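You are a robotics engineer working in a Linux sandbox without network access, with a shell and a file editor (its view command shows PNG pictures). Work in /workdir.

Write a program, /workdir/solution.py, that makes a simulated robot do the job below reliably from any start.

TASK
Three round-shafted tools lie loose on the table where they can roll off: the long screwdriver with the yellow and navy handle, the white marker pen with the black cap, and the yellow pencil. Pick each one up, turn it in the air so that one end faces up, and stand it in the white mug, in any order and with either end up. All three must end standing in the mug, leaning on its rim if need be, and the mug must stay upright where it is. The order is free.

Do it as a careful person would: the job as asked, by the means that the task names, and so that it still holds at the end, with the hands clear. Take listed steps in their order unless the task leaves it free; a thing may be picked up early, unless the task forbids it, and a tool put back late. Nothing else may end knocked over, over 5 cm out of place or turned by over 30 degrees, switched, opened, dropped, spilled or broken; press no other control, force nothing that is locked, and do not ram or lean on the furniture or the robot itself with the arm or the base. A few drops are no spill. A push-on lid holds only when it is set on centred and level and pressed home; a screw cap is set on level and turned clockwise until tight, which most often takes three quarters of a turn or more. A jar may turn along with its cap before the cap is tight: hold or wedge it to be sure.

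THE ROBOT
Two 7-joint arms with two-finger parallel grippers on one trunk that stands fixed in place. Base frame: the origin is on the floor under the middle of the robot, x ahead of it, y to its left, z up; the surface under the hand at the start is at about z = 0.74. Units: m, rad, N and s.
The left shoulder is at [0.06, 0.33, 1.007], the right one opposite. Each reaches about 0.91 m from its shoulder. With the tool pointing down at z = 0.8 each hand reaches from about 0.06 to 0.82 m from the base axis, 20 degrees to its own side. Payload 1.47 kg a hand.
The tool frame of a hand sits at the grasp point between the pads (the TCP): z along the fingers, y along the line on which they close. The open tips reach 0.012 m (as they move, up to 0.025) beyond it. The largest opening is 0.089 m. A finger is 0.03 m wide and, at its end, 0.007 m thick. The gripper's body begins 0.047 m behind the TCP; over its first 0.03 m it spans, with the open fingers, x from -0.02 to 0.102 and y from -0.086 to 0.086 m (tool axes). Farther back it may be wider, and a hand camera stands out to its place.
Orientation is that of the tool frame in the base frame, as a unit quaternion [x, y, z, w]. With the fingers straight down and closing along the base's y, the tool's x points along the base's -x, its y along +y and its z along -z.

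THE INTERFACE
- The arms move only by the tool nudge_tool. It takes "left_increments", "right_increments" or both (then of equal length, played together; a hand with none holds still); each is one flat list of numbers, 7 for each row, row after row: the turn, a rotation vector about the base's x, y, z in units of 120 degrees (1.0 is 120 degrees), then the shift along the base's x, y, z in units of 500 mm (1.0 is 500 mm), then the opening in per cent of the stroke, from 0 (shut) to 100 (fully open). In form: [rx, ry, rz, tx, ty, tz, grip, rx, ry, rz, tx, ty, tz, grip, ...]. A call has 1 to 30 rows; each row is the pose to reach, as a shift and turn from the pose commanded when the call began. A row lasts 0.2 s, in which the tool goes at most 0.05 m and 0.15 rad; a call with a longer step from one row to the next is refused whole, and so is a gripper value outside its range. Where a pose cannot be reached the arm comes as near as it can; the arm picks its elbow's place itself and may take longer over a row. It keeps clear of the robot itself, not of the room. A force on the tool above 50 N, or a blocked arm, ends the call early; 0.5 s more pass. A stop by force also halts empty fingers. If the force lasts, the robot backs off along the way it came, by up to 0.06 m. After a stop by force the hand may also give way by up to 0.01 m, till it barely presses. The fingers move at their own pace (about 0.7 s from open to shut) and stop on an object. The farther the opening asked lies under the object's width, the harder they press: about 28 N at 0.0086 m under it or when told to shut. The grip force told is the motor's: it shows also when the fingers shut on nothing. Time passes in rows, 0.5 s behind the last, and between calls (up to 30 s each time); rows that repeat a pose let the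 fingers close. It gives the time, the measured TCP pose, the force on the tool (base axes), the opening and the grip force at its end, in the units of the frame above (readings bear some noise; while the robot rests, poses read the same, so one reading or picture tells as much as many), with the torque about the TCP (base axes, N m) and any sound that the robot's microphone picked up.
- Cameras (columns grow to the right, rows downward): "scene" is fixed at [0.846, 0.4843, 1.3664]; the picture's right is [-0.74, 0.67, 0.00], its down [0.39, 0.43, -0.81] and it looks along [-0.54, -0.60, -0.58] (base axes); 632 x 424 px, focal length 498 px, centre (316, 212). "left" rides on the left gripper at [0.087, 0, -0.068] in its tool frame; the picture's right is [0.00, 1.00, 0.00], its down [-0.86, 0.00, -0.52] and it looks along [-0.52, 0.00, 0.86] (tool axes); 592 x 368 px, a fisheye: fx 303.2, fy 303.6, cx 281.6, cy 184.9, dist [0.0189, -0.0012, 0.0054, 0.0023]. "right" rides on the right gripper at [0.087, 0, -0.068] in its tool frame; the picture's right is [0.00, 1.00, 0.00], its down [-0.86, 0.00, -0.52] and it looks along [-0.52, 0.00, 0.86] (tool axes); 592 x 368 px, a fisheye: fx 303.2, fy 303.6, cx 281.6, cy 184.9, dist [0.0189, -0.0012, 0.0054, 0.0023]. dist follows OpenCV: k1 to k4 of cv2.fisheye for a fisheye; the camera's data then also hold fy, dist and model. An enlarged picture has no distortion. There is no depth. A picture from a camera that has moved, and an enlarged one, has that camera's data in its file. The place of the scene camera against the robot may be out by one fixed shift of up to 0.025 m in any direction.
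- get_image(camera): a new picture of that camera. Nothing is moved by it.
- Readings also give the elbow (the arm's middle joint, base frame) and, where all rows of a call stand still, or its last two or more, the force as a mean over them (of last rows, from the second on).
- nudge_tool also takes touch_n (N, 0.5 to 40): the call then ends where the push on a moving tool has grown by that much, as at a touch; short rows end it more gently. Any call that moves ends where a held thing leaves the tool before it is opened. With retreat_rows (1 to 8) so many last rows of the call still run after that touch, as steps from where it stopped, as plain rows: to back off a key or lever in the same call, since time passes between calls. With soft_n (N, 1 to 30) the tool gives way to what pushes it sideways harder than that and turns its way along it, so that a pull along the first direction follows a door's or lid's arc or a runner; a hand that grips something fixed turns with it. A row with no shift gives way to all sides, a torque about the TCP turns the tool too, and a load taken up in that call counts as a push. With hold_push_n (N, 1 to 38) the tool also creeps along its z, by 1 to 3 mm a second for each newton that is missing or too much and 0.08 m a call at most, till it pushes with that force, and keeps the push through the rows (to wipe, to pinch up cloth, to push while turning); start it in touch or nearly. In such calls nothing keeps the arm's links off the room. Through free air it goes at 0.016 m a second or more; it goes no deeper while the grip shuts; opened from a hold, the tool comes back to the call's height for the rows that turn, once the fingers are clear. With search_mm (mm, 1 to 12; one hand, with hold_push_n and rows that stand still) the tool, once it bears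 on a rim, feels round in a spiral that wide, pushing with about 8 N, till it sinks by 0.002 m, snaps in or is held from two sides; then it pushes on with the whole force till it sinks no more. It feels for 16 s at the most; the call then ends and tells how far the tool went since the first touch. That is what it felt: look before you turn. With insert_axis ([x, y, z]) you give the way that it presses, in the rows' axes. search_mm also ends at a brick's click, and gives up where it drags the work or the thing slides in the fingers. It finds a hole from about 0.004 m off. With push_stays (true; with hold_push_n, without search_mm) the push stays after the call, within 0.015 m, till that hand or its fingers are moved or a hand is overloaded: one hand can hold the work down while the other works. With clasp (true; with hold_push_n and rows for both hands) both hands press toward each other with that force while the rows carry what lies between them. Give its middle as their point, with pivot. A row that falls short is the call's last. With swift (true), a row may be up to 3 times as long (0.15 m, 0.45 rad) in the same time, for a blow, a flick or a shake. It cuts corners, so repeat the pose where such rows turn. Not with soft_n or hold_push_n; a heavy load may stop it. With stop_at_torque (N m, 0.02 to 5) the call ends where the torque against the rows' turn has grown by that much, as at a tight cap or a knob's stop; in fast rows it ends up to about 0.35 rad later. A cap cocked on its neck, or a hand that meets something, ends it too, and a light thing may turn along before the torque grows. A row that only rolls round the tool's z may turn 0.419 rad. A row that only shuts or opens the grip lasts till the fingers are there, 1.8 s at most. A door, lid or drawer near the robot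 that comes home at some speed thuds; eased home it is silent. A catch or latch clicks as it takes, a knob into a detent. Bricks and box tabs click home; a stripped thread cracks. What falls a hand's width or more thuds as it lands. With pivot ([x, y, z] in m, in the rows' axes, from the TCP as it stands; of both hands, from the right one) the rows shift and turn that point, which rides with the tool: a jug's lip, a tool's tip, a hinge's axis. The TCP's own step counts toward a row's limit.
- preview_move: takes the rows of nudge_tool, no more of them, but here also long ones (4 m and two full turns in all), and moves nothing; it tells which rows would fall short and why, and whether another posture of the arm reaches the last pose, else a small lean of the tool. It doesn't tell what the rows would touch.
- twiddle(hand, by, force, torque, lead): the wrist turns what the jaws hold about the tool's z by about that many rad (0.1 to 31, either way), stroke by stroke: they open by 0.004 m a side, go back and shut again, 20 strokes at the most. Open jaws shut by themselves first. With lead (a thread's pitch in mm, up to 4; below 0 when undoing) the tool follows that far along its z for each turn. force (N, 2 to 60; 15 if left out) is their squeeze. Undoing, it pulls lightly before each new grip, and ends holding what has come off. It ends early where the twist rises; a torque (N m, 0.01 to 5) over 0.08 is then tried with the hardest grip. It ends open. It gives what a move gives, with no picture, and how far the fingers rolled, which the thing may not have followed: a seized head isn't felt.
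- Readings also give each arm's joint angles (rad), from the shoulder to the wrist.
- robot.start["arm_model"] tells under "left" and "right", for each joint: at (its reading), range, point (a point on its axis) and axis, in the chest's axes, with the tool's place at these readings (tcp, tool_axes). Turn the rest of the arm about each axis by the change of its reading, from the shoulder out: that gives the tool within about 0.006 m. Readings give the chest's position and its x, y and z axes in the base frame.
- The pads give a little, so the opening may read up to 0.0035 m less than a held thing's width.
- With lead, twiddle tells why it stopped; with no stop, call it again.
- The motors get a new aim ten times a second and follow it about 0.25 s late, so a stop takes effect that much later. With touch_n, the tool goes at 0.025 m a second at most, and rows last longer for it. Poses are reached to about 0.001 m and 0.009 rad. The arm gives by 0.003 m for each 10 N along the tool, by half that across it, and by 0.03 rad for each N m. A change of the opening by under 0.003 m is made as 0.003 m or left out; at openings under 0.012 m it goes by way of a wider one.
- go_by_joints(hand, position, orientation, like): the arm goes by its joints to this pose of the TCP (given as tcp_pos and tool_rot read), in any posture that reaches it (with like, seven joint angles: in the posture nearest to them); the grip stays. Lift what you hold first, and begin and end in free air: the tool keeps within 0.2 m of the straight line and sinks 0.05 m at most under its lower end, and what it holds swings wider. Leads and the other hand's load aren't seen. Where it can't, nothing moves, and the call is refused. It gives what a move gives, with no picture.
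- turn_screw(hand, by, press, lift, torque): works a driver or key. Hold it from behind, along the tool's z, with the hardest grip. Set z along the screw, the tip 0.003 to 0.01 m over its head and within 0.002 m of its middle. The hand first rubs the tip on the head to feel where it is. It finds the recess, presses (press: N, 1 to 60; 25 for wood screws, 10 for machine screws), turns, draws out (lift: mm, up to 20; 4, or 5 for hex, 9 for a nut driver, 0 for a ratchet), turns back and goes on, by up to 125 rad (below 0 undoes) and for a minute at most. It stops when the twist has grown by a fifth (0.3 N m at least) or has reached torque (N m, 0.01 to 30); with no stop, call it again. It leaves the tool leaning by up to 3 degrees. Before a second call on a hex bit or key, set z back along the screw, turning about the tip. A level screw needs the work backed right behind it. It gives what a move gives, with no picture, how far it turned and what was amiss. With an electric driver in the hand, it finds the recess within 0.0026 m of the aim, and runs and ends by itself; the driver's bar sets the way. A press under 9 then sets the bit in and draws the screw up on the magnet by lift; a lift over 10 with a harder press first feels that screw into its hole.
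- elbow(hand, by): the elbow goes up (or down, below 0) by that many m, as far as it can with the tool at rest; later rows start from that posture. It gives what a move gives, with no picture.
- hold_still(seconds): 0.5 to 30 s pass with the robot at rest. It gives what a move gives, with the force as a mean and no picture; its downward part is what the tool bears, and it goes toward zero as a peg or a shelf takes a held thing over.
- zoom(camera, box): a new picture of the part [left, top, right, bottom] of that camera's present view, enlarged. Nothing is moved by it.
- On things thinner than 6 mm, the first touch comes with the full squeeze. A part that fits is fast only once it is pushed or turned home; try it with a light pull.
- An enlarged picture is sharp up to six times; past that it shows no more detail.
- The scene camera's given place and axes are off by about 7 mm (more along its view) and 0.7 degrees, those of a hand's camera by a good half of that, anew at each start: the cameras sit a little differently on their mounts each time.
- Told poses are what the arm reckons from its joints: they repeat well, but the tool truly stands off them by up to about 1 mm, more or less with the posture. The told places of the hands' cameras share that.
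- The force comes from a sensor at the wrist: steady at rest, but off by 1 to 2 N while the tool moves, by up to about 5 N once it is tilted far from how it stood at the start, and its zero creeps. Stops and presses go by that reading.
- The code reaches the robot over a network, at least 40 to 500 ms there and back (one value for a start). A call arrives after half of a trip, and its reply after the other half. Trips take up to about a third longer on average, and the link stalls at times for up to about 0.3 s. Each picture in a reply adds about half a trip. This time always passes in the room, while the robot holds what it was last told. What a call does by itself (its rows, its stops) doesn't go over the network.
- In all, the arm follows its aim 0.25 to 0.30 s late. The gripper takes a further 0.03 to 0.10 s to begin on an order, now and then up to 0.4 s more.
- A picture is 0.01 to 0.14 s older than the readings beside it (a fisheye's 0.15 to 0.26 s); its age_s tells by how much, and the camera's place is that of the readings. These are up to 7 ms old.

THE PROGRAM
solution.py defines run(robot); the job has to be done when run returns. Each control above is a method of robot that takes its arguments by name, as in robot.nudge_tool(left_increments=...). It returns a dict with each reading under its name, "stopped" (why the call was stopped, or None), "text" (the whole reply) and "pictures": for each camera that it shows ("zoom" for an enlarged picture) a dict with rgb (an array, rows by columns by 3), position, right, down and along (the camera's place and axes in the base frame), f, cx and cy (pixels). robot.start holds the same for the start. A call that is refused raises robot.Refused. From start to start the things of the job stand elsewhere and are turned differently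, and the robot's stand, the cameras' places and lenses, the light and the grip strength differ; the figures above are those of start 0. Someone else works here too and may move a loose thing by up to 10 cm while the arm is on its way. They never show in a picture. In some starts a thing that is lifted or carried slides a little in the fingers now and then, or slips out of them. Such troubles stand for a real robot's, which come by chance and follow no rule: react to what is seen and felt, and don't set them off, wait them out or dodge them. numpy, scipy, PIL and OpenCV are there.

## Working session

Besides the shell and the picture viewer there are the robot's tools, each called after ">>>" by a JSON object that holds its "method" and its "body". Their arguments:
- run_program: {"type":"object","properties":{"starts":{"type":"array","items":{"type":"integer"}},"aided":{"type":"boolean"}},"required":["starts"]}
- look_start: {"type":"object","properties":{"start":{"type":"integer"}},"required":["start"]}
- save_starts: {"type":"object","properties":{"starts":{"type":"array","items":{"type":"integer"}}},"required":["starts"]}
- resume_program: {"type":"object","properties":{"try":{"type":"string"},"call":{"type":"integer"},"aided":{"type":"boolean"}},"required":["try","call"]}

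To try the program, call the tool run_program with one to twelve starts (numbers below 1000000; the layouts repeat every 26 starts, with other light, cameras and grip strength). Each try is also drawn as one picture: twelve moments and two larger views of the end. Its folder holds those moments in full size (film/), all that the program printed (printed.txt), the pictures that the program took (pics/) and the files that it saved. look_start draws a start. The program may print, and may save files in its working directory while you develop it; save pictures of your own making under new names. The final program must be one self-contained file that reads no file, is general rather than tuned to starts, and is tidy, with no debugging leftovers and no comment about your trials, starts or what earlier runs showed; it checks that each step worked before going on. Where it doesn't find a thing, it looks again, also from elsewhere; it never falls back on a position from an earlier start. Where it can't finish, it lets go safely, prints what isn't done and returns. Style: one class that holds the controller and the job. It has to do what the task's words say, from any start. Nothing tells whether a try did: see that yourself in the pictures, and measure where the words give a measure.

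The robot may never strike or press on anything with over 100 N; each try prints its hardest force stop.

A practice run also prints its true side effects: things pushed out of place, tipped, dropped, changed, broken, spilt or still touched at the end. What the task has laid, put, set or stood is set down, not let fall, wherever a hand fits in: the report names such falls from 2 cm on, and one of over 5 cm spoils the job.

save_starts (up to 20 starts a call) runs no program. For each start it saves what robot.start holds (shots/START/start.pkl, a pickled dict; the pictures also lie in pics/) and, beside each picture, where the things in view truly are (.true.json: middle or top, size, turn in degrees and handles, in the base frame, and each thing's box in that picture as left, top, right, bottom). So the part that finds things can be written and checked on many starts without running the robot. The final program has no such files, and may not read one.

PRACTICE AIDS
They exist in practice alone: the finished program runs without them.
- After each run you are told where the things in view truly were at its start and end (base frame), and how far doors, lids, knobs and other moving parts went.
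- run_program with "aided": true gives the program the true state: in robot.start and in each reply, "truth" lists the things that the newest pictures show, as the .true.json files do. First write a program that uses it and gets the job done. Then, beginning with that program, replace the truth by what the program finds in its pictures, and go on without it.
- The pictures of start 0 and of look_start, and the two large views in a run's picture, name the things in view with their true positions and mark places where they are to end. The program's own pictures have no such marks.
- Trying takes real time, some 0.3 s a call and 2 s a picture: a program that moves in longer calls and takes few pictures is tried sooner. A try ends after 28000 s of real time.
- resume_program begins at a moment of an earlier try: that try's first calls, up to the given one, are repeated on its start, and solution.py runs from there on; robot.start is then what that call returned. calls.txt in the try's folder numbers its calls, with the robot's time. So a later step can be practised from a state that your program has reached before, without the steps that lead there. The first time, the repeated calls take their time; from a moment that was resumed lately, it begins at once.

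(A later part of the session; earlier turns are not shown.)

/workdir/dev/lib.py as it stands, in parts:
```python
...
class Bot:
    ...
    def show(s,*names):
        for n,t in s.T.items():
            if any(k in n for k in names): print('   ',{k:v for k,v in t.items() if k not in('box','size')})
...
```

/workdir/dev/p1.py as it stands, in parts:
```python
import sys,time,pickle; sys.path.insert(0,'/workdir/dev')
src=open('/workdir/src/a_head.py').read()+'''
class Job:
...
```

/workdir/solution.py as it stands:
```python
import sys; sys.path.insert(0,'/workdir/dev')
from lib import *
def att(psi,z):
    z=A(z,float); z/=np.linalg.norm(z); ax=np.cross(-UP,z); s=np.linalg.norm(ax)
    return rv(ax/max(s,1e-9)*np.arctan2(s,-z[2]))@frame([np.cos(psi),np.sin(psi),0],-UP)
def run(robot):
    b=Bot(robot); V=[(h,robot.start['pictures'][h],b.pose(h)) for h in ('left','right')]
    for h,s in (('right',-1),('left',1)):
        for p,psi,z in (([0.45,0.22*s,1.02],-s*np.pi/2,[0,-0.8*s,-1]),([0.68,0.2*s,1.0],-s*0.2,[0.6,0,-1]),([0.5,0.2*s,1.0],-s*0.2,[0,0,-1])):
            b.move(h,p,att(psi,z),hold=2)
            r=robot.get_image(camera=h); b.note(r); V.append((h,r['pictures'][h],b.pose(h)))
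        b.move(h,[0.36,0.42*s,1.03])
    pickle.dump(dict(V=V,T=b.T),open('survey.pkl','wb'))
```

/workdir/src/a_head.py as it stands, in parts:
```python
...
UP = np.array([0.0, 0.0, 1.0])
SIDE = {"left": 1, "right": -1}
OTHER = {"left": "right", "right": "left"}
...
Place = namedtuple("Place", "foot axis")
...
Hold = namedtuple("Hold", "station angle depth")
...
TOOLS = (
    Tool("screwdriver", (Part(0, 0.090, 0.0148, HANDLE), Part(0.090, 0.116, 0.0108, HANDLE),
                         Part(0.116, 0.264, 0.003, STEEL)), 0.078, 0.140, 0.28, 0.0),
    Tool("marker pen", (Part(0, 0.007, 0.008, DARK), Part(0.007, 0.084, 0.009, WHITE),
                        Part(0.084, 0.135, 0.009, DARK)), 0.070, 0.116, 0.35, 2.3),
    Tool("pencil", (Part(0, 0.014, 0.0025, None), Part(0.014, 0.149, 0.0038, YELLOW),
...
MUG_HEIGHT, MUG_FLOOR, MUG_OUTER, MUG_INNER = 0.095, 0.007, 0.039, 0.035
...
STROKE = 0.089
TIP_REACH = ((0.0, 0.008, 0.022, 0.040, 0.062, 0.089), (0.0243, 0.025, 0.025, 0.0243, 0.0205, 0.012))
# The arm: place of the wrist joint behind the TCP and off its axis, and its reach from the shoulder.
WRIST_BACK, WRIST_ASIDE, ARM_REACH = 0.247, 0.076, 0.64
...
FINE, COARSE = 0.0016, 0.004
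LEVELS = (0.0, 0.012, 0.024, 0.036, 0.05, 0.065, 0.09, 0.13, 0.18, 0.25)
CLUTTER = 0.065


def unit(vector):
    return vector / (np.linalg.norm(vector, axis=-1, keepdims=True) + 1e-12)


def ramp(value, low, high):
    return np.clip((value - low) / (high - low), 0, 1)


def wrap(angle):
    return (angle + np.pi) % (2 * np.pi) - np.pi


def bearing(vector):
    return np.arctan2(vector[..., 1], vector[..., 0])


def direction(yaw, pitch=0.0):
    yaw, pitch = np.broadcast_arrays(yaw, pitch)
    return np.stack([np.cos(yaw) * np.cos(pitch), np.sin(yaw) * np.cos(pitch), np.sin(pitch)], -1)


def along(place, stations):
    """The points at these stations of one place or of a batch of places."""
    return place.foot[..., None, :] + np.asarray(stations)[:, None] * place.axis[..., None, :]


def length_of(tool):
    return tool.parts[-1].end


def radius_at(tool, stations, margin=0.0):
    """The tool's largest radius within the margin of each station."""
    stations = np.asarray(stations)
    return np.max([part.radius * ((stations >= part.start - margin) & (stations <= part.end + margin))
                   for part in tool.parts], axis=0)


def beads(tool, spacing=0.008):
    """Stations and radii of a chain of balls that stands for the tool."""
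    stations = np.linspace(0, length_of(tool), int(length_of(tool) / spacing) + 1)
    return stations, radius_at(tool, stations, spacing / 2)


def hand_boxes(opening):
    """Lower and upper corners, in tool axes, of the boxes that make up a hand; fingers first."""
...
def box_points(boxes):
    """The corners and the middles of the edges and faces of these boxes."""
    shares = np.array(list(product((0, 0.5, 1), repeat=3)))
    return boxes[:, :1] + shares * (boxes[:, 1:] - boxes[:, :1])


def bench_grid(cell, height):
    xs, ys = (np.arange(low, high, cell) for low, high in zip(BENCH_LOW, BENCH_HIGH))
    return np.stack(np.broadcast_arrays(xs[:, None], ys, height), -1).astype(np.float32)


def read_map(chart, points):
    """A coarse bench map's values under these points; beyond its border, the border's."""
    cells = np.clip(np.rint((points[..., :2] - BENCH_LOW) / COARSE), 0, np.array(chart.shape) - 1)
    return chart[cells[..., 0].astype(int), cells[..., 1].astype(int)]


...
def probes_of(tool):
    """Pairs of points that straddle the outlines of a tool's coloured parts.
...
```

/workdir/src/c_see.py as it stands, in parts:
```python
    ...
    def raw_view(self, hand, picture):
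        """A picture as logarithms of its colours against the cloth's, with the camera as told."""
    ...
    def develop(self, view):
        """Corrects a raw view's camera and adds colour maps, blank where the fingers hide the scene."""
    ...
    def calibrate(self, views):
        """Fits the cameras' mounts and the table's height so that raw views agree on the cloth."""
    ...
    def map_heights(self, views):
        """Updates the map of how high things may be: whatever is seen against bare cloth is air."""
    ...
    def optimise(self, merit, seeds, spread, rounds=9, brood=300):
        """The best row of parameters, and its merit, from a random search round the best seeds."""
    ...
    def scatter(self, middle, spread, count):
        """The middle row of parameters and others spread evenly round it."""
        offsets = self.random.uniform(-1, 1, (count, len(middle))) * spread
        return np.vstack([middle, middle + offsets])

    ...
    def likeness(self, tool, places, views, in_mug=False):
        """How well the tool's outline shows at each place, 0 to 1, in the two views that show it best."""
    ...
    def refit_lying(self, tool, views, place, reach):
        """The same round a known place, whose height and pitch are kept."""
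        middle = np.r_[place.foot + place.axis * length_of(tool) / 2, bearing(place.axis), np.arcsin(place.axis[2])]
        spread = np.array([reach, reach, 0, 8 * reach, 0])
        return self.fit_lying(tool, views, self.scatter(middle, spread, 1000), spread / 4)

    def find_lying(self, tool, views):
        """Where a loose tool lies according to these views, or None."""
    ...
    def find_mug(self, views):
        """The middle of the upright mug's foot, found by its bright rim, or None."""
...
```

```bash
cd /workdir; cat >> src/a_head.py <<'E'


def shortfall(have, want, scale):
    """A cost that grows with the square of what is missing."""
    return (np.maximum(want - have, 0) / scale) ** 2


def turn_of(poses):
    """The hand's axes for poses of the form (x, y, z, tilt about x, tilt about y, yaw).

    The hand points down at that yaw and is then tilted. Straight lines between such poses
    never wind the wrist past its stops.
    """
    poses = np.asarray(poses)
    ahead = direction(poses[..., 5])
    level = np.stack(np.broadcast_arrays(ahead, np.cross(ahead, UP), -UP), -1)
    return Rotation.from_rotvec(poses[..., 3:6] * [1, 1, 0]).as_matrix() @ level


def carried(poses, hold):
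    """The place of a tool that sits like this in a hand at these poses."""
    turn = turn_of(poses)
    station, angle, depth = (np.asarray(value)[..., None] for value in hold)
    axis = np.cos(angle) * turn[..., 0] - np.sin(angle) * turn[..., 2]
    return Place(poses[..., :3] + depth * turn[..., 2] - station * axis, axis)


def raised(poses, height):
    return poses + np.multiply.outer(height, [0, 0, 1, 0, 0, 0])


def shifted(poses, offset):
    return poses + np.concatenate([offset, np.zeros_like(offset)], -1)
E
cat > src/b_move.py <<'E'


class ToolStander:
    """The controller and the job. A step that fails raises RuntimeError and is tried anew."""

    def __init__(self, robot):
        self.robot = robot
        self.reading = robot.start
        self.random = np.random.default_rng(0)
        chest, axes = np.array(robot.start["chest position"]), np.array(robot.start["chest axes"])
        self.shoulder = {hand: chest + np.array([0.06, 0.33 * side, 0]) @ axes for hand, side in SIDE.items()}
        self.grip = dict.fromkeys(SIDE, STROKE)
        self.held = dict.fromkeys(SIDE)
        self.tint = {}
        self.mount = dict.fromkeys(SIDE, np.zeros((2, 3)))
        self.probes = {tool.name: probes_of(tool) for tool in TOOLS}
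        self.table = 0.74
        self.heights = np.full(bench_grid(COARSE, 0).shape[:2], LEVELS[-1])
        self.mug = None
        self.lying = {}
        self.standing = {}

    # ---- The arms ----

    def call(self, control, **arguments):
        reply = getattr(self.robot, control)(**arguments)
        self.reading = {**self.reading, **reply}
        return reply

    def measured(self, hand):
        return (np.array(self.reading[hand + "_tcp_pos"]),
                Rotation.from_quat(self.reading[hand + "_tool_rot"]).as_matrix())

    def opening(self, hand):
        return self.reading[hand + "_gripper_width"]

    def outward(self, hand, points):
        """The bearing of these points from a hand's shoulder."""
        return bearing(points[..., :3] - self.shoulder[hand])

    def pose_of(self, hand, tcp, turn, twist=0.0):
        """Poses for turn_of, with the yaw counted within half a turn of outward plus the twist."""
        swing = np.cross(-UP, turn[..., 2])
        tilt = unit(swing) * np.arctan2(np.linalg.norm(swing, axis=-1), -turn[..., 2, 2])[..., None]
        middle = self.outward(hand, tcp) + twist
        yaw = middle + wrap(bearing(Rotation.from_rotvec(-tilt).apply(turn[..., 0].copy())) - middle)
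        return np.concatenate([tcp, tilt[..., :2], yaw[..., None]], -1)

    def pose(self, hand):
        twist = 0.3 * SIDE[hand] * self.reading[hand + "_joint angles"][6]
        return self.pose_of(hand, *self.measured(hand), twist)

    def pose_holding(self, hand, place, hold, approach):
        """The poses in which a hand that comes along the approach has this hold on a tool there."""
        station, angle, depth = (np.asarray(value)[..., None] for value in hold)
        side = unit(np.cross(approach, place.axis))
        forward = np.cross(place.axis, side)
        x = np.cos(angle) * place.axis + np.sin(angle) * forward
        z = np.cos(angle) * forward - np.sin(angle) * place.axis
        tcp = place.foot + station * place.axis - depth * z
        return self.pose_of(hand, tcp, np.stack(np.broadcast_arrays(x, side, z), -1))

    def follow(self, hand, path, **options):
        """Plays these poses as rows; tells whether the hand got to the last one."""
        for start in range(0, len(path), 30):
            poses = np.array(path[start:start + 30])
            tcp, turn = self.measured(hand)
            rows = np.column_stack([Rotation.from_matrix(turn_of(poses) @ turn.T).as_rotvec() / np.radians(120),
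                                    (poses[:, :3] - tcp) / 0.5,
                                    np.full(len(poses), min(100, 100 * self.grip[hand] / STROKE))])
            reply = self.call("nudge_tool", **{hand + "_increments": rows.ravel().tolist()}, **options)
            self.check_hold(hand)
            tcp, turn = self.measured(hand)
            askew = Rotation.from_matrix(turn_of(poses[-1]) @ turn.T).magnitude()
            if reply["stopped"] or np.linalg.norm(poses[-1, :3] - tcp) > 0.006 or askew > 0.04:
                return False
        return True

    def line(self, start, goal, step):
        """Rows from one pose to another, at most this far apart."""
        span = max(np.linalg.norm(goal[:3] - start[:3]), np.linalg.norm(goal[3:] - start[3:]) / 3)
        return list(np.linspace(start, goal, int(span / step) + 2)[1:])

    def move(self, hand, goal, step=0.015):
        if not self.follow(hand, self.line(self.pose(hand), goal, step) + [goal]):
            raise RuntimeError(f"the {hand} hand did not get where it was sent")

    def feel(self, hand, goal, step):
        """Creeps towards a pose until something is touched; returns how far short of it that was."""
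        self.follow(hand, self.line(self.pose(hand), goal, step), touch_n=3.0)
        return np.linalg.norm(self.pose(hand)[:3] - goal[:3])

    def set_grip(self, hand, opening):
        self.grip[hand] = opening
        if opening > 0:
            self.held[hand] = None
        self.follow(hand, [self.pose(hand)] * 2)

    def check_hold(self, hand):
        """Raises if the tool that the hand carried has left its fingers."""
        if self.held[hand] and self.opening(hand) < 0.003:
            tool, self.held[hand] = self.held[hand][0], None
            raise RuntimeError(f"the {tool.name} slipped out of the fingers")

    # ---- Room to move ----

    def wrist(self, hand, poses):
        """Where the wrist joint is, about, in these poses."""
        pointing = turn_of(poses)[..., 2]
        behind = poses[..., :3] - WRIST_BACK * pointing
        across = np.cross(UP, behind - self.shoulder[hand])
        return behind - WRIST_ASIDE * unit(np.cross(pointing, across))

    def strain(self, hand, poses):
        """A cost that is 0 for poses well within the arm's reach and over 1 for those beyond it."""
        arm = self.wrist(hand, poses) - self.shoulder[hand]
        return (shortfall(ARM_REACH, np.linalg.norm(arm, axis=-1) + 0.006, 0.006)
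                + shortfall(np.hypot(arm[..., 0], arm[..., 1]), 0.22, 0.04)
                + shortfall(2.45, abs(poses[..., 5] - self.outward(hand, poses)), 0.2))

    def mug_balls(self):
        """Centres and radii of balls that outline the mug's top and the tools that stand in it."""
        ring = direction(np.linspace(0, 2 * np.pi, 24, endpoint=False)) * (MUG_OUTER - 0.003)
        centres, radii = [self.mug + ring + (MUG_HEIGHT - 0.003) * UP], [np.full(len(ring), 0.003)]
        for tool, place in self.standing.items():
            stations, sizes = beads(tool)
            centres.append(along(place, stations[stations > 0.07]))
            radii.append(sizes[stations > 0.07])
        return np.vstack(centres), np.concatenate(radii)

    def gap_to_mug(self, hand, poses, opening):
        """The least distance of hand and wrist from the mug's top and what stands in it."""
        centres, radii = self.mug_balls()
        local = ((centres - poses[:, None, :3]) @ turn_of(poses)).astype(np.float32)
        gaps = np.linalg.norm(centres - self.wrist(hand, poses)[:, None], axis=-1) - 0.06
        for low, high in hand_boxes(opening).astype(np.float32):
            gaps = np.minimum(gaps, np.linalg.norm(local - np.clip(local, low, high), axis=-1))
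        return (gaps - radii).min(-1)

    def height_over(self, points, chart):
        """The least height of each row of points over the things in a height map."""
        heights = read_map(chart, points)
        if self.mug is not None:
            over_mug = np.linalg.norm((points - self.mug)[..., :2], axis=-1) < MUG_OUTER
            heights = np.where(over_mug, MUG_HEIGHT, heights)
        return (points[..., 2] - self.table - heights).min(-1)

    def headroom(self, hand, poses, opening, chart):
        """The least height of hand and wrist over the things in a height map."""
        outline = box_points(hand_boxes(opening)).reshape(-1, 3)
        points = poses[:, None, :3] + outline @ turn_of(poses).transpose(0, 2, 1)
        return self.height_over(np.hstack([points, self.wrist(hand, poses)[:, None] - 0.045 * UP]), chart)

    def room(self, hand, poses):
        """The least distance of a hand, with what it carries, from anything in these poses."""
        chart = np.minimum(self.heights, CLUTTER)
        room = self.headroom(hand, poses, self.opening(hand), chart)
        if self.mug is not None:
            room = np.minimum(room, self.gap_to_mug(hand, poses, self.opening(hand)))
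        if self.held[hand]:
            tool, hold = self.held[hand]
            (stations, sizes), (centres, radii) = beads(tool), self.mug_balls()
            points = along(carried(poses, hold), stations)
            gaps = np.linalg.norm(points[:, :, None] - centres, axis=-1) - sizes[:, None] - radii
            room = np.min([room, gaps.min((1, 2)), self.height_over(points - sizes[:, None] * UP, chart)], 0)
        return room

    def travel(self, hand, goal):
        """Goes through free air to a pose, on the least detour upwards and inwards that keeps clear."""
        start = self.pose(hand)
        share = np.linspace(0, 1, 81)
        straight = start + share[:, None] * (goal - start)
        bulge = np.sin(np.pi / 2 * ramp(np.minimum(share, 1 - share), 0, 0.3))
        inward = -direction(self.outward(hand, straight))
        first, last = np.minimum(self.room(hand, np.array([start, goal])) - 0.002, 0.025)
        wanted = np.interp(share, [0, 0.15, 0.3, 0.7, 0.85, 1], [first, first, 0.025, 0.025, last, last])
        best, least = straight, np.inf
        for lift, pull in sorted(product((0, 0.03, 0.06, 0.1, 0.15, 0.22), (0, 0.05, 0.12)), key=sum):
            path = shifted(straight, bulge[:, None] * (lift * UP + pull * inward))
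            cost = shortfall(self.room(hand, path), wanted, 0.005).max() + self.strain(hand, path).max()
            if cost < least - 0.3:
                best, least = path, cost
            if least < 0.5:
                break
        strides = np.diff(best, axis=0)
        strides = np.maximum(np.linalg.norm(strides[:, :3], axis=1), np.linalg.norm(strides[:, 3:], axis=1) / 3)
        gone = np.r_[0, np.cumsum(strides + 1e-9)]
        count = int(1.6 * gone[-1] / (0.03 if self.held[hand] else 0.04)) + 2
        marks = gone[-1] * (1 - np.cos(np.linspace(0, np.pi, count)[1:])) / 2
        rows = list(np.column_stack([np.interp(marks, gone, column) for column in best.T]))
        if not self.follow(hand, rows + [goal]):
            raise RuntimeError(f"the {hand} hand did not get where it was sent")

    def park(self, hand):
        """Takes a hand to its own side, out of the other's way."""
        yaw = 0.35 * SIDE[hand]
        goal = np.r_[(self.shoulder[hand] + 0.52 * direction(yaw))[:2], self.table + 0.3, 0, 0, yaw]
        if np.linalg.norm(self.pose(hand) - goal) > 0.03:
            self.grip[hand] = STROKE
            self.travel(hand, goal)
E
cat > src/d_job.py <<'E'

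    def find_standing(self, tool, views):
        """Where a tool stands in the mug according to these views, or None."""
        leeway = MUG_INNER + 0.001 - radius_at(tool, [0.005, MUG_HEIGHT])

        def places(rows):
            foot, crossing = (np.concatenate([pair, np.zeros_like(pair[..., :1])], -1) for pair in np.split(rows, 2, -1))
            return Place(self.mug + foot + MUG_FLOOR * UP, unit(crossing - foot + (MUG_HEIGHT - MUG_FLOOR) * UP))

        def merit(rows):
            offsets = np.linalg.norm(rows.reshape(-1, 2, 2), axis=-1)
            return self.likeness(tool, places(rows), views, True) - shortfall(leeway, offsets, 0.015).sum(-1)

        spots = direction(self.random.uniform(0, 2 * np.pi, (4000, 2)))[..., :2] * leeway[:, None]
        spots[1500:] *= np.sqrt(self.random.random((2500, 2, 1)))
        spots[3600:, 1] = spots[3600:, 0]
        row, score = self.optimise(merit, spots.reshape(-1, 4), [0.006, 0.006, 0.003, 0.003])
        return places(row) if score > 0.17 else None

    def measure_hold(self, hand, views):
        """Finds how the tool sits in the fingers now, as it may have slid or turned."""
        tool, hold = self.held[hand]
        pose = self.pose(hand)

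        def merit(rows):
            return (self.likeness(tool, carried(pose, Hold(*rows.T)), views)
                    - 0.01 * ((rows[:, 2] - hold.depth) / 0.005) ** 2)

        seeds = np.vstack([self.scatter(np.array(hold), [0.01, 0.1, 0.004], 500),
                           self.scatter(np.array(hold), [0.06, 0.8, 0.008], 2500)])
        row, score = self.optimise(merit, seeds, [0.004, 0.03, 0.002])
        if score < 0.2:
            raise RuntimeError(f"the {tool.name} can't be made out in the fingers")
        self.held[hand] = tool, Hold(*row)

    # ---- Looking ----

    def shoot(self, hand):
        return self.raw_view(hand, self.call("get_image", camera=hand)["pictures"][hand])

    def look(self, hand, target, heading, back, height, aside=0.0):
        """A view of a target from as near to the given camera place as the hand can safely get."""
        wish = np.array([heading, back, height, aside])
        leeway = np.array([0.45, 0.15, 0.1, 0.05])
        rows = self.scatter(wish, leeway, 400)
        heading, back, height, aside = rows.T
        pitch = np.arctan2(height, back) - 0.42
        x, z = direction(heading, np.pi / 2 - pitch), direction(heading, -pitch)
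        turn = np.stack([x, np.cross(z, x), z], -1)
        camera = target - back[:, None] * direction(heading) + height[:, None] * UP + aside[:, None] * turn[..., 1]
        poses = self.pose_of(hand, camera - turn @ CAMERA, turn)
        cost = ((((rows - wish) / leeway) ** 2).sum(-1) + 10 * self.strain(hand, poses)
                + shortfall(self.room(hand, poses), 0.05, 0.005))
        self.grip[hand] = STROKE
        self.travel(hand, poses[cost.argmin()])
        return self.develop(self.shoot(hand))

    def look_down(self, hand, spot):
        """Two views of a spot on the bench, from either side of it."""
        self.park(OTHER[hand])
        target = np.r_[spot[:2], self.table]
        back = np.clip(np.linalg.norm((target - self.shoulder[hand])[:2]) - 0.58, -0.1, 0.25)
        views = [self.look(hand, target, self.outward(hand, target), back, 0.3, aside) for aside in (0.1, -0.1)]
        self.map_heights(views)
        return views

    def nearer_hand(self, point):
        return min(SIDE, key=lambda hand: np.linalg.norm(point - self.shoulder[hand]))

    def survey(self):
        """Scans the bench with both hands, calibrates their cameras and notes where everything is."""
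        views = [self.shoot(hand) for hand in SIDE]
        for hand, side in SIDE.items():
            for x, y, *attitude in SURVEY:
                self.travel(hand, np.array([x, y, self.table + 0.28, *attitude]) * [1, side, 1, side, 1, side])
                views.append(self.shoot(hand))
            self.park(hand)
        self.calibrate(views)
        views = [self.develop(view) for view in views]
        self.map_heights(views)
        self.mug = self.find_mug(views)
        for tool in TOOLS:
            self.lying[tool] = self.find_lying(tool, views)

    def search(self, find, hint):
        """What find makes of views of the hinted spot or, failing that, of the rest of the bench."""
        spots = [np.array([x, y, self.table]) for x, y in product((0.5, 0.75), (0.0, 0.3, -0.3, -0.6))]
        if hint is not None:
            spots = [hint] + sorted(spots, key=lambda spot: np.linalg.norm(spot - hint))
        for spot in spots:
            found = find(self.look_down(self.nearer_hand(spot), spot))
            if found is not None:
                return found
        return None

    def look_at_mug(self, helper, high):
        """A view of the mug and the air over it from the helper's side, clear of the other arm."""
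        target = self.mug + 0.11 * UP
        heading = self.outward(OTHER[helper], target) - SIDE[helper] * (0.9 if high else 1.5)
        return self.look(helper, target, heading, *((0.2, 0.28) if high else (0.28, 0.19)))

    def inspect_mug(self, helper, tools, high_first):
        """Finds the mug anew, and which of these tools stand in it; returns the last view."""
        for _ in range(2):
            views = [self.look_at_mug(helper, high) for high in (high_first, not high_first)]
            before, found = self.mug, self.find_mug(views)
            if found is None:
                raise RuntimeError("the mug is not where it was")
            self.mug = found
            self.standing = {tool: Place(place.foot + found - before, place.axis)
                             for tool, place in self.standing.items()}
            if np.linalg.norm(found - before) < 0.03:
                break
        places = {tool: self.find_standing(tool, views) for tool in tools}
        self.standing = {tool: place for tool, place in places.items() if place is not None}
        return views[-1]

    # ---- Planning ----

    def bench_without(self, tool, place):
        """The height map without a tool that lies at this place."""
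        offsets = bench_grid(COARSE, 0)[..., :2] - place.foot[:2]
        stations = np.clip(offsets @ place.axis[:2], -0.004, length_of(tool) + 0.004)
        apart = np.linalg.norm(offsets - stations[..., None] * place.axis[:2], axis=-1)
        return np.where(apart < radius_at(tool, stations, 0.008) + 0.007, 0, self.heights)

    def hold_on_table(self, tool, station, angle):
        """The hold in which the lowest corner of the fingers almost meets the table."""
        bite = radius_at(tool, tool.balance) - 0.001
        return Hold(station, angle, 0.025 - (bite - 0.015 * abs(np.sin(angle))) / abs(np.cos(angle)))

    def grasp_pose(self, hand, place, hold):
        return self.pose_holding(hand, place, hold, -np.sign(np.cos(hold.angle))[..., None] * UP)

    def grasp_opening(self, tool, station):
        return 2 * float(radius_at(tool, station, 0.015)) + 0.02

    def grasp_cost(self, hand, poses, opening, chart):
        """A cost, under 1 where a hand can reach these poses from above without touching anything."""
        chart = cv2.dilate(chart, np.ones((3, 3)))
        return (self.strain(hand, poses) + self.strain(hand, raised(poses, HOVER))
                + shortfall(self.headroom(hand, poses, opening, np.minimum(chart, CLUTTER)), -0.002, 0.02)
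                + 0.3 * ramp(-self.headroom(hand, poses, opening + 0.008, chart), 0.002, 0.15)
                + shortfall(self.gap_to_mug(hand, poses, opening), 0.02, 0.006)
                + shortfall(self.gap_to_mug(hand, raised(poses, HOVER), STROKE), 0.02, 0.006))

    def plan_grasp(self, hand, tool, place, to_stand):
        """The best hold on a lying tool and its cost: one to stand it up with, or one to shift it."""
        if to_stand:
            stations, angles = np.meshgrid([0, 0.003], [0, -0.04, -0.08, 0.04])
            extra = (stations / 0.01) ** 2 + (angles / 0.2) ** 2
            stations, angles = stations + tool.grip, angles + tool.lean
        else:
            stations, leans, flips = np.meshgrid(np.arange(0.02, min(length_of(tool) - 0.019, 0.14), 0.008),
                                                 np.arange(-0.45, 0.35, 0.075), [0, 1])
            bulk = radius_at(tool, stations, 0.017) - radius_at(tool, stations - 0.01)
            extra = 0.1 * ((stations - tool.balance + 0.01) / 0.05) ** 2 + 3 * leans ** 2 + 500 * bulk
            angles = np.where(flips, np.pi + leans, leans)
        holds = self.hold_on_table(tool, stations.ravel(), angles.ravel())
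        poses = self.grasp_pose(hand, place, holds)
        opening = self.grasp_opening(tool, tool.grip if to_stand else tool.balance)
        cost = (self.grasp_cost(hand, poses, opening, self.bench_without(tool, place)) + extra.ravel()
                + 0.03 * (poses[:, 5] - self.outward(hand, poses)) ** 2)
        return Hold(*(values[cost.argmin()] for values in holds)), cost.min()

    def plan_spot(self, hand, tool, hold, source):
        """A free place, near the source, to lay a held tool so that it can be picked up for standing."""
        worker = self.nearer_hand(self.mug)
        final = self.hold_on_table(tool, tool.grip, tool.lean)
        stations, sizes = beads(tool, 0.015)
        margins = cv2.distanceTransform((self.heights == 0).astype(np.uint8), cv2.DIST_L2, 5) * COARSE
        rims = cv2.distanceTransform((self.heights < LEVELS[-1]).astype(np.uint8), cv2.DIST_L2, 5) * COARSE

        def places(rows):
            axis = direction(rows[..., 2])
            level = np.full_like(rows[..., :1], self.table + radius_at(tool, tool.balance))
            return Place(np.concatenate([rows[..., :2], level], -1) - tool.balance * axis, axis)

        def merit(rows):
            spots = places(rows)
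            points = along(spots, stations)
            laying, taking = self.grasp_pose(hand, spots, hold), self.grasp_pose(worker, spots, final)
            from_mug = np.linalg.norm((points - self.mug)[..., :2], axis=-1).min(-1)
            return -(shortfall((read_map(margins, points) - sizes).min(-1), 0.03, 0.01)
                     + shortfall(read_map(rims, points).min(-1), 0.1, 0.1) + shortfall(from_mug, 0.1, 0.03)
                     + self.grasp_cost(hand, laying, self.grasp_opening(tool, hold.station), self.heights)
                     + 2 * self.grasp_cost(worker, taking, self.grasp_opening(tool, tool.grip) + 0.02, self.heights)
                     + shortfall(ARM_REACH - 0.04, np.linalg.norm(self.wrist(worker, taking) - self.shoulder[worker], axis=-1), 0.03)
                     + 0.1 * (taking[:, 5] - self.outward(worker, taking)) ** 2
                     + 0.03 * (laying[:, 5] - self.pose(hand)[5]) ** 2
                     + np.linalg.norm(rows[:, :2] - source[:2], axis=-1))

        seeds = self.scatter(np.array([0.55, 0.0, 0.0]), [0.25, 0.35, np.pi], 3000)
        return places(self.optimise(merit, seeds, [0.02, 0.02, 0.2], rounds=5, brood=200)[0])

    def plan_waiting_pose(self, hand):
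        """A pose that holds the tool upright just before the mug, where the other camera sees both."""
        hold = self.held[hand][1]
        wish = np.array([self.outward(hand, self.mug), 0.1, 0.02])
        leeway = np.array([0.4, 0.05, 0.03])
        rows = self.scatter(wish, leeway, 200)
        ahead = direction(rows[:, 0])
        lean = np.clip(hold.angle, 0.2, 0.5) - hold.angle
        place = Place(self.mug - rows[:, 1:2] * ahead + (MUG_HEIGHT + rows[:, 2:]) * UP,
                      direction(rows[:, 0], np.pi / 2 - lean))
        poses = self.pose_holding(hand, place, hold, ahead)
        cost = ((((rows - wish) / leeway) ** 2).sum(-1) + 10 * self.strain(hand, poses)
                + shortfall(self.room(hand, poses), 0.04, 0.005))
        return poses[cost.argmin()]

    def plan_insertion(self, hand, earlier=None):
        """Rows of (foot, lean, heading) are searched for the way into the mug with the most room.

        Returns the best row, the hand's pose with the tool on the mug's floor, and the tool's axis.
        """
        tool, hold = self.held[hand]
        outward = self.outward(hand, self.mug)
        size = radius_at(tool, 0.0, MUG_HEIGHT)
        seat = direction(outward + SIDE[hand] * tool.seat)[:2] * (MUG_INNER - size - 0.005)
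        opening = self.grasp_opening(tool, hold.station)
        chart = np.minimum(self.heights, CLUTTER)

        def arrange(rows):
            ones = np.ones_like(rows[..., :1])
            place = Place(self.mug + np.concatenate([rows[..., :2], MUG_FLOOR * ones], -1),
                          unit(np.concatenate([rows[..., 2:4], ones], -1)))
            return place, self.pose_holding(hand, place, hold, direction(rows[..., 4]))

        def obstruction(rows):
            place, poses = arrange(rows)
            offsets = (along(place, [0, MUG_HEIGHT - MUG_FLOOR]) - self.mug)[..., :2]
            gap = MUG_INNER - size - np.linalg.norm(offsets, axis=-1).max(-1)
            for other, spot in self.standing.items():
                stations, sizes = beads(other, 0.005)
                apart = np.cross(along(spot, stations) - place.foot[:, None], place.axis[:, None])
                gap = np.minimum(gap, (np.linalg.norm(apart, axis=-1) - sizes - size).min(-1))
            sweep = [shifted(poses, lift * place.axis) for lift in (0, ENTRY / 2, ENTRY)]
            sweep.append(shifted(poses, -0.025 * turn_of(poses)[..., 2]))
            hand_gap = np.min([self.gap_to_mug(hand, stage, opening) for stage in sweep], axis=0)
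            return (shortfall(gap, 0.005, 0.002) + shortfall(hand_gap, 0.008, 0.002)
                    + shortfall(self.headroom(hand, poses, opening, chart), 0.005, 0.004)
                    + 4 * (self.strain(hand, poses) + self.strain(hand, sweep[2])))

        def merit(rows):
            swing = SIDE[hand] * (rows[:, 4] - outward)
            return -(obstruction(rows) + 0.2 * (((rows[:, :2] - seat) / 0.02) ** 2).sum(-1)
                     + ((rows[:, 2:4] / (0.003 / size)) ** 2).sum(-1)
                     + 0.3 * (swing / 0.5) ** 2 + shortfall(0.45, swing, 0.1))

        if earlier is None:
            seeds = self.scatter(np.r_[0, 0, 0, 0, outward], [0.028, 0.028, 0.25, 0.25, 0.8], 1500)
            seeds[:700, 2:4] *= 0.2
        else:
            seeds = self.scatter(earlier, [0.003, 0.003, 0.03, 0.03, 0.05], 100)
        row, _ = self.optimise(merit, seeds, [0.004, 0.004, 0.04, 0.04, 0.1], rounds=8, brood=150)
        if obstruction(row[None])[0] > 10:
            raise RuntimeError(f"the {tool.name}, as it is held, has no free way into the mug")
        place, pose = arrange(row)
        return row, pose, place.axis

    # ---- The job ----

    def pick(self, hand, tool, hold):
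        """Takes a lying tool with this hold and lifts it."""
        self.park(OTHER[hand])
        expected = self.lying.pop(tool)
        self.last_seen[tool] = expected.foot + tool.balance * expected.axis
        self.grip[hand] = STROKE
        self.travel(hand, raised(self.grasp_pose(hand, expected, hold), HOVER))
        place, score = self.refit_lying(tool, [self.develop(self.shoot(hand))], expected, 0.012)
        if score < 0.35:
            raise RuntimeError(f"the {tool.name} is no longer where it lay")
        self.heights = self.bench_without(tool, expected)
        goal = self.grasp_pose(hand, place, hold)
        self.grip[hand] = self.grasp_opening(tool, hold.station)
        self.move(hand, raised(goal, HOVER - 0.01))
        if self.feel(hand, raised(goal, 0.006), 0.005) > 0.005:
            raise RuntimeError(f"the fingers met something beside the {tool.name}")
        self.feel(hand, raised(goal, -0.004), 0.0012)
        self.follow(hand, [raised(self.pose(hand), 0.0007)] * 2)
        self.set_grip(hand, 0)
        if not -0.005 < self.opening(hand) - 2 * radius_at(tool, hold.station, 0.012) < 0.004:
            raise RuntimeError(f"the fingers did not close on the {tool.name}")
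        self.held[hand] = tool, hold
        self.move(hand, raised(self.pose(hand), HOVER), 0.01)

    def lay_down(self, hand):
        """Lays the held tool on a free spot, and lets go once it is down."""
        tool, hold = self.held[hand]
        self.park(OTHER[hand])
        spot = self.plan_spot(hand, tool, hold, self.pose(hand))
        goal = self.grasp_pose(hand, spot, hold)
        self.last_seen[tool] = goal[:3]
        self.travel(hand, raised(goal, HOVER))
        if self.feel(hand, raised(goal, 0.006), 0.005) < 0.002:
            self.feel(hand, raised(goal, -0.01), 0.0012)
        self.follow(hand, [raised(self.pose(hand), 0.0005)] * 2)
        self.set_grip(hand, self.opening(hand) + 0.02)
        self.lying[tool] = spot
        self.move(hand, raised(self.pose(hand), HOVER), 0.01)

    def lower_into_mug(self, hand):
        """Brings the held tool down on the mug's floor; tells whether it got there."""
        helper = OTHER[hand]
        self.travel(hand, self.plan_waiting_pose(hand))
        self.measure_hold(hand, [self.inspect_mug(helper, list(self.standing), True)])
        row, goal, axis = self.plan_insertion(hand)
        self.travel(hand, shifted(goal, ENTRY * axis))
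        view = self.develop(self.shoot(helper))
        mug = self.find_mug([view])
        if mug is None or np.linalg.norm(mug - self.mug) > 0.005:
            return False
        self.measure_hold(hand, [view])
        row, goal, axis = self.plan_insertion(hand, row)
        self.travel(hand, shifted(goal, ENTRY * axis))
        if self.feel(hand, shifted(goal, 0.008 * axis), 0.005) > 0.004:
            self.move(hand, shifted(goal, ENTRY * axis), 0.01)
            return False
        self.feel(hand, shifted(goal, -0.01 * axis), 0.0012)
        self.follow(hand, [shifted(self.pose(hand), 0.0005 * axis)] * 2)
        return True

    def stand_in_mug(self, hand):
        """Stands the held tool in the mug, lets go, backs off and checks what stands there."""
        tool = self.held[hand][0]
        self.last_seen[tool] = self.mug - 0.08 * direction(self.outward(hand, self.mug))
        if not any(self.lower_into_mug(hand) for _ in range(3)):
            raise RuntimeError(f"the {tool.name} did not go into the mug")
        pose, hold = self.pose(hand), self.held[hand][1]
        self.standing[tool] = carried(pose, hold)
        self.set_grip(hand, self.opening(hand) + 0.02)
        self.move(hand, shifted(pose, -0.05 * turn_of(pose)[:, 2]), 0.005)
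        self.move(hand, shifted(pose, 0.04 * UP - 0.13 * turn_of(pose)[:, 2]))
        self.inspect_mug(OTHER[hand], list(self.standing), False)

    def advance(self, tool):
        """One step with a tool: finds it, and then stands it in the mug or shifts it to a better place."""
        if self.lying.get(tool) is None:
            self.lying[tool] = self.search(lambda views: self.find_lying(tool, views), self.last_seen.get(tool))
        place = self.lying[tool]
        if place is None:
            raise RuntimeError(f"the {tool.name} is nowhere to be seen")
        worker = self.nearer_hand(self.mug)
        hold, cost = self.plan_grasp(worker, tool, place, True)
        if cost < 1:
            self.pick(worker, tool, hold)
            self.stand_in_mug(worker)
            return
        plans = {hand: self.plan_grasp(hand, tool, place, False) for hand in SIDE}
        hand = min(SIDE, key=lambda hand: plans[hand][1] + 0.1 * (hand != worker))
        self.pick(hand, tool, plans[hand][0])
        self.lay_down(hand)

    def recover(self):
        """After a failed step: lays down what is held, and lifts the hands clear."""
        for hand in SIDE:
            if self.held[hand]:
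                self.lay_down(hand)
            pose = self.pose(hand)
            if pose[2] < self.table + HOVER:
                self.set_grip(hand, min(self.opening(hand) + 0.02, STROKE))
                self.move(hand, raised(pose, HOVER), 0.01)

    def run(self):
        self.survey()
        steps = dict.fromkeys(TOOLS, 0)
        while True:
            open_tools = [tool for tool in TOOLS if tool not in self.standing and steps[tool] < 5]
            if not open_tools:
                break
            steps[open_tools[0]] += 1
            try:
                self.advance(open_tools[0])
            except RuntimeError as trouble:
                print(f"Trying again: {trouble}.")
                self.recover()
        for hand in SIDE:
            self.park(hand)
        for tool in TOOLS:
            if tool not in self.standing:
                print(f"Not done: the {tool.name} does not stand in the mug.")


def run(robot):
    ToolStander(robot).run()
E
python3 - <<'E'
a=open('/workdir/src/a_head.py').read()
a=a.replace("""# The arm: place""","""CAMERA = np.array([0.087, 0.0, -0.068])
# The arm: place""")
a=a.replace("""CLUTTER = 0.065
""","""# Flat things on the bench are taken to be no higher than this.
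CLUTTER = 0.065

# The left hand's poses for the first scan, as (x, y, tilt about x, tilt about y, yaw).
SURVEY = ((0.45, 0.22, -0.67, 0.0, -1.57), (0.68, 0.2, 0.0, -0.54, -0.2), (0.5, 0.2, 0.0, 0.0, -0.2))
# How high the hand waits over a grasp, and a tool's foot over the mug's floor.
HOVER, ENTRY = 0.09, 0.11
""")
open('/workdir/src/a_head.py','w').write(a)
b=open('/workdir/src/b_move.py').read()
b=b.replace("        self.lying = {}\n","        self.lying = {}\n        self.last_seen = {}\n")
open('/workdir/src/b_move.py','w').write(b)
E
cat > src/z_dev.py <<'E'


# ======== development wrapper ========
import pickle, time, traceback, functools
np.set_printoptions(precision=4, suppress=True, linewidth=200)
NM = {'screwdriver': 'navy-striped screwdriver'}
class Spy:
    def __init__(s, robot):
        s.r = robot; s.start = robot.start; s.Refused = robot.Refused; s.rec = [('start', {}, robot.start)]; s.T = {}; s.f = open('log.txt', 'w'); s.note(robot.start); s.t = 0
    def log(s, *a): print(*a, file=s.f, flush=True)
    def note(s, r):
        for a in r.get('truth') or []: s.T[a['name']] = a
    def __getattr__(s, n):
        f = getattr(s.r, n)
        def g(**k):
            r = f(**k); s.rec.append((n, k, r)); s.note(r); s.t = r.get('time', s.t)
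            h = k.get('hand') or k.get('camera') or ('left' if 'left_increments' in k else 'right')
            if n == 'nudge_tool' or n == 'go_by_joints' or n == 'elbow':
                s.log(f"  #{len(s.rec)-1} {n[:5]} {h[0]} n={len(k.get(h+'_increments',[]))//7} t={s.t:.1f} p={r[h+'_tcp_pos']} F={r[h+'_wrist_force']} w={r[h+'_gripper_width']} q={np.round(r[h+'_joint angles'],2).tolist()}", 'touch' if 'touch_n' in k else '', r['stopped'] or '', 'SHORT' if 'out of reach' in r['text'] or 'short' in r['text'] else '', *[l for l in r['text'].split('\n') if 'sound' in l or 'heard' in l])
            else: s.log(f"  #{len(s.rec)-1} {n} {h}")
            return r
        return g
def true_place(tool, T):
    t = T.get(NM.get(tool.name, tool.name))
    if not t: return None
    return np.array(t['centre']), t.get('yaw'), t.get('tilt'), t.get('foot_top_z')
def versus(tool, p, T):
    if p is None: return 'None'
    c = p.foot + p.axis * length_of(tool) / 2; t = true_place(tool, T)
    o = f"c={c} yaw={np.degrees(bearing(p.axis)):.1f} el={np.degrees(np.arcsin(p.axis[2])):.1f}"
    if t: o += f" ERR={np.round((c-t[0])*1000,1)} tyaw={t[1]} ttilt={t[2]} z={t[3]}"
    return o
def instrument(j, spy):
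    last = {}
    def wrap_(name, show=None, before=None):
        f = getattr(j, name)
        def g(*a, **k):
            if before: spy.log(f'> {name}', before(*a))
            t0 = time.process_time()
            try: r = f(*a, **k)
            except RuntimeError as e:
                if not hasattr(e, 'said'): e.said = 1; spy.log('!!!', name, e, 'score', last.get('s'))
                raise
            if show:
                o = show(r, *a)
                if o: spy.log(f'{name}:', o, f'({time.process_time()-t0:.1f}s)')
            return r
        setattr(j, name, g)
    def mug(r, *a):
        t = spy.T.get('mug'); e = ''
        if t and r is not None: e = np.round((r - np.array(t['centre']) + 0.019 * direction(np.radians(t['yaw'])))[:2] * 1000, 1), t['centre'], t['tilt']
        return f"{r} s={last['s']:.2f} ERR={e}"
    wrap_('optimise', lambda r, *a: last.update(s=r[1]))
    wrap_('calibrate', lambda r, *a: f"table={j.table:.4f} {[np.round(m.ravel()*1000,1) for m in j.mount.values()]}")
    wrap_('find_mug', mug)
    wrap_('find_lying', lambda r, t, *a: f"{t.name} s={last['s']:.2f} {versus(t, r, spy.T)}")
    wrap_('refit_lying', lambda r, t, v, *a: len(v) == 1 and f"{t.name} s={r[1]:.2f} {versus(t, r[0], spy.T)}")
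    wrap_('find_standing', lambda r, t, *a: f"{t.name} s={last['s']:.2f} {versus(t, r, spy.T)}" + (f" foot={np.round((r.foot-j.mug)[:2]*1000,1)}" if r else ''))
    wrap_('measure_hold', lambda r, h, *a: f"{np.array(j.held[h][1])} s={last['s']:.2f} {versus(j.held[h][0], carried(j.pose(h), j.held[h][1]), spy.T)}")
    wrap_('plan_grasp', lambda r, h, t, p, st: f"{h} {t.name} stand={st} {np.array(r[0])} cost={r[1]:.2f}")
    wrap_('plan_spot', lambda r, h, t, *a: f"{versus(t, r, {})} merit={last['s']:.2f}")
    wrap_('plan_insertion', lambda r, *a: f"{r[0]} merit={last['s']:.2f} pose={r[1]}")
    wrap_('pick', before=lambda h, t, hold: f"{h} {t.name} {np.array(hold)}")
    for n in ('lay_down', 'stand_in_mug', 'recover'): wrap_(n, before=lambda *a: a)
    for n in ('follow', 'move', 'travel'): wrap_(n)
def run(robot):
    spy = Spy(robot); j = ToolStander(spy); instrument(j, spy)
    try: j.run()
    except Exception: spy.log(traceback.format_exc()); print('CRASH', traceback.format_exc()[-400:])
    pickle.dump(spy.rec, open('rec.pkl', 'wb'))
E
cat > build.sh <<'E'
#!/bin/bash
cd /workdir; cat src/a_head.py src/b_move.py src/c_see.py src/d_job.py > core.py
if [ "$1" = final ]; then cp core.py solution.py; else cat core.py src/z_dev.py > solution.py; fi
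python3 -c "import ast;ast.parse(open('solution.py').read())" && wc -l core.py
E
chmod +x build.sh; ./build.sh
```

```text
1047 core.py
```

>>> {"method": "run_program", "body": {"starts": [0], "aided": true}}

```text
start 0: the program ran to its end; ended at 368 s after 155 calls; force stops 0; side effects: none; picture: runs/008_start0/film.png
truly, at the start (base frame, m): marker pen middle [0.378, -0.114, 0.749], turned 179.0 degrees; mug middle [0.688, 0.12, 0.787], turned 0.0 degrees; pencil middle [0.558, -0.217, 0.744], turned 30.0 degrees; navy-striped screwdriver middle [0.473, 0.1, 0.755], turned -34.0 degrees; olive air stapler middle [0.391, 0.0, 0.762], turned -89.0 degrees; olive air stapler trigger middle [0.42, -0.02, 0.762], turned to -0.0 degrees (shut 0.0, open 14.0); olive air stapler hose coupler middle [0.265, 0.016, 0.762], turned -89.0 degrees; olive air stapler magazine slide middle [0.365, -0.06, 0.762], slid to 0.0 (shut 0.0, open 0.11); linen cover middle [0.472, 0.45, 0.779], its own corners [[0.241, 0.657, 0.751], [0.263, 0.22, 0.75], [0.697, 0.25, 0.742], [0.675, 0.672, 0.742]], 82% lying open
truly, at the end (base frame, m): marker pen middle [0.665, 0.134, 0.814], turned -19.0 degrees; mug middle [0.688, 0.12, 0.787], turned 0.0 degrees; pencil middle [0.672, 0.093, 0.823], turned 143.0 degrees; navy-striped screwdriver middle [0.682, 0.113, 0.879], turned 11.0 degrees; olive air stapler middle [0.391, 0.0, 0.762], turned -89.0 degrees; olive air stapler trigger middle [0.42, -0.02, 0.762], turned to -0.0 degrees (shut 0.0, open 14.0); mobile phone middle [0.743, -0.033, 0.745], turned -102.0 degrees; olive air stapler magazine slide middle [0.365, -0.06, 0.762], slid to 0.0 (shut 0.0, open 0.11); olive air stapler hose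 coupler middle [0.265, 0.016, 0.762], turned -89.0 degrees; linen cover middle [0.472, 0.45, 0.779], its own corners [[0.241, 0.657, 0.751], [0.263, 0.22, 0.75], [0.697, 0.25, 0.742], [0.675, 0.672, 0.742]], 82% lying open; spare seat pad middle [0.472, 0.45, 0.747], turned -87.0 degrees
truly, parts that move: olive air stapler trigger turns from 0 (shut) to 14 (open) degrees: -0 at the start, -0 to -0 on the way, -0 at the end; olive air stapler magazine slide slides from 0 (shut) to 110 (open) mm: 0 at the start, 0 to 0 on the way, 0 at the end; yellow air stapler trigger turns from 0 (shut) to 14 (open) degrees: -0 at the start, -0 to -0 on the way, -0 at the end
Trying again: the marker pen slipped out of the fingers.
Trying again: the left hand did not get where it was sent.
CRASH  run
    self.park(hand)
    ~~~~~~~~~^^^^^^
  File "solution.py", line 419, in park
    self.travel(hand, goal)
    ~~~~~~~~~~~^^^^^^^^^^^^
  File "solution.py", line 1087, in g
    try: r = f(*a, **k)
             ~^^^^^^^^^
  File "solution.py", line 411, in travel
    raise RuntimeError(f"the {hand} hand did not get where it was sent")
RuntimeError: the left hand did not get where it was sent
```

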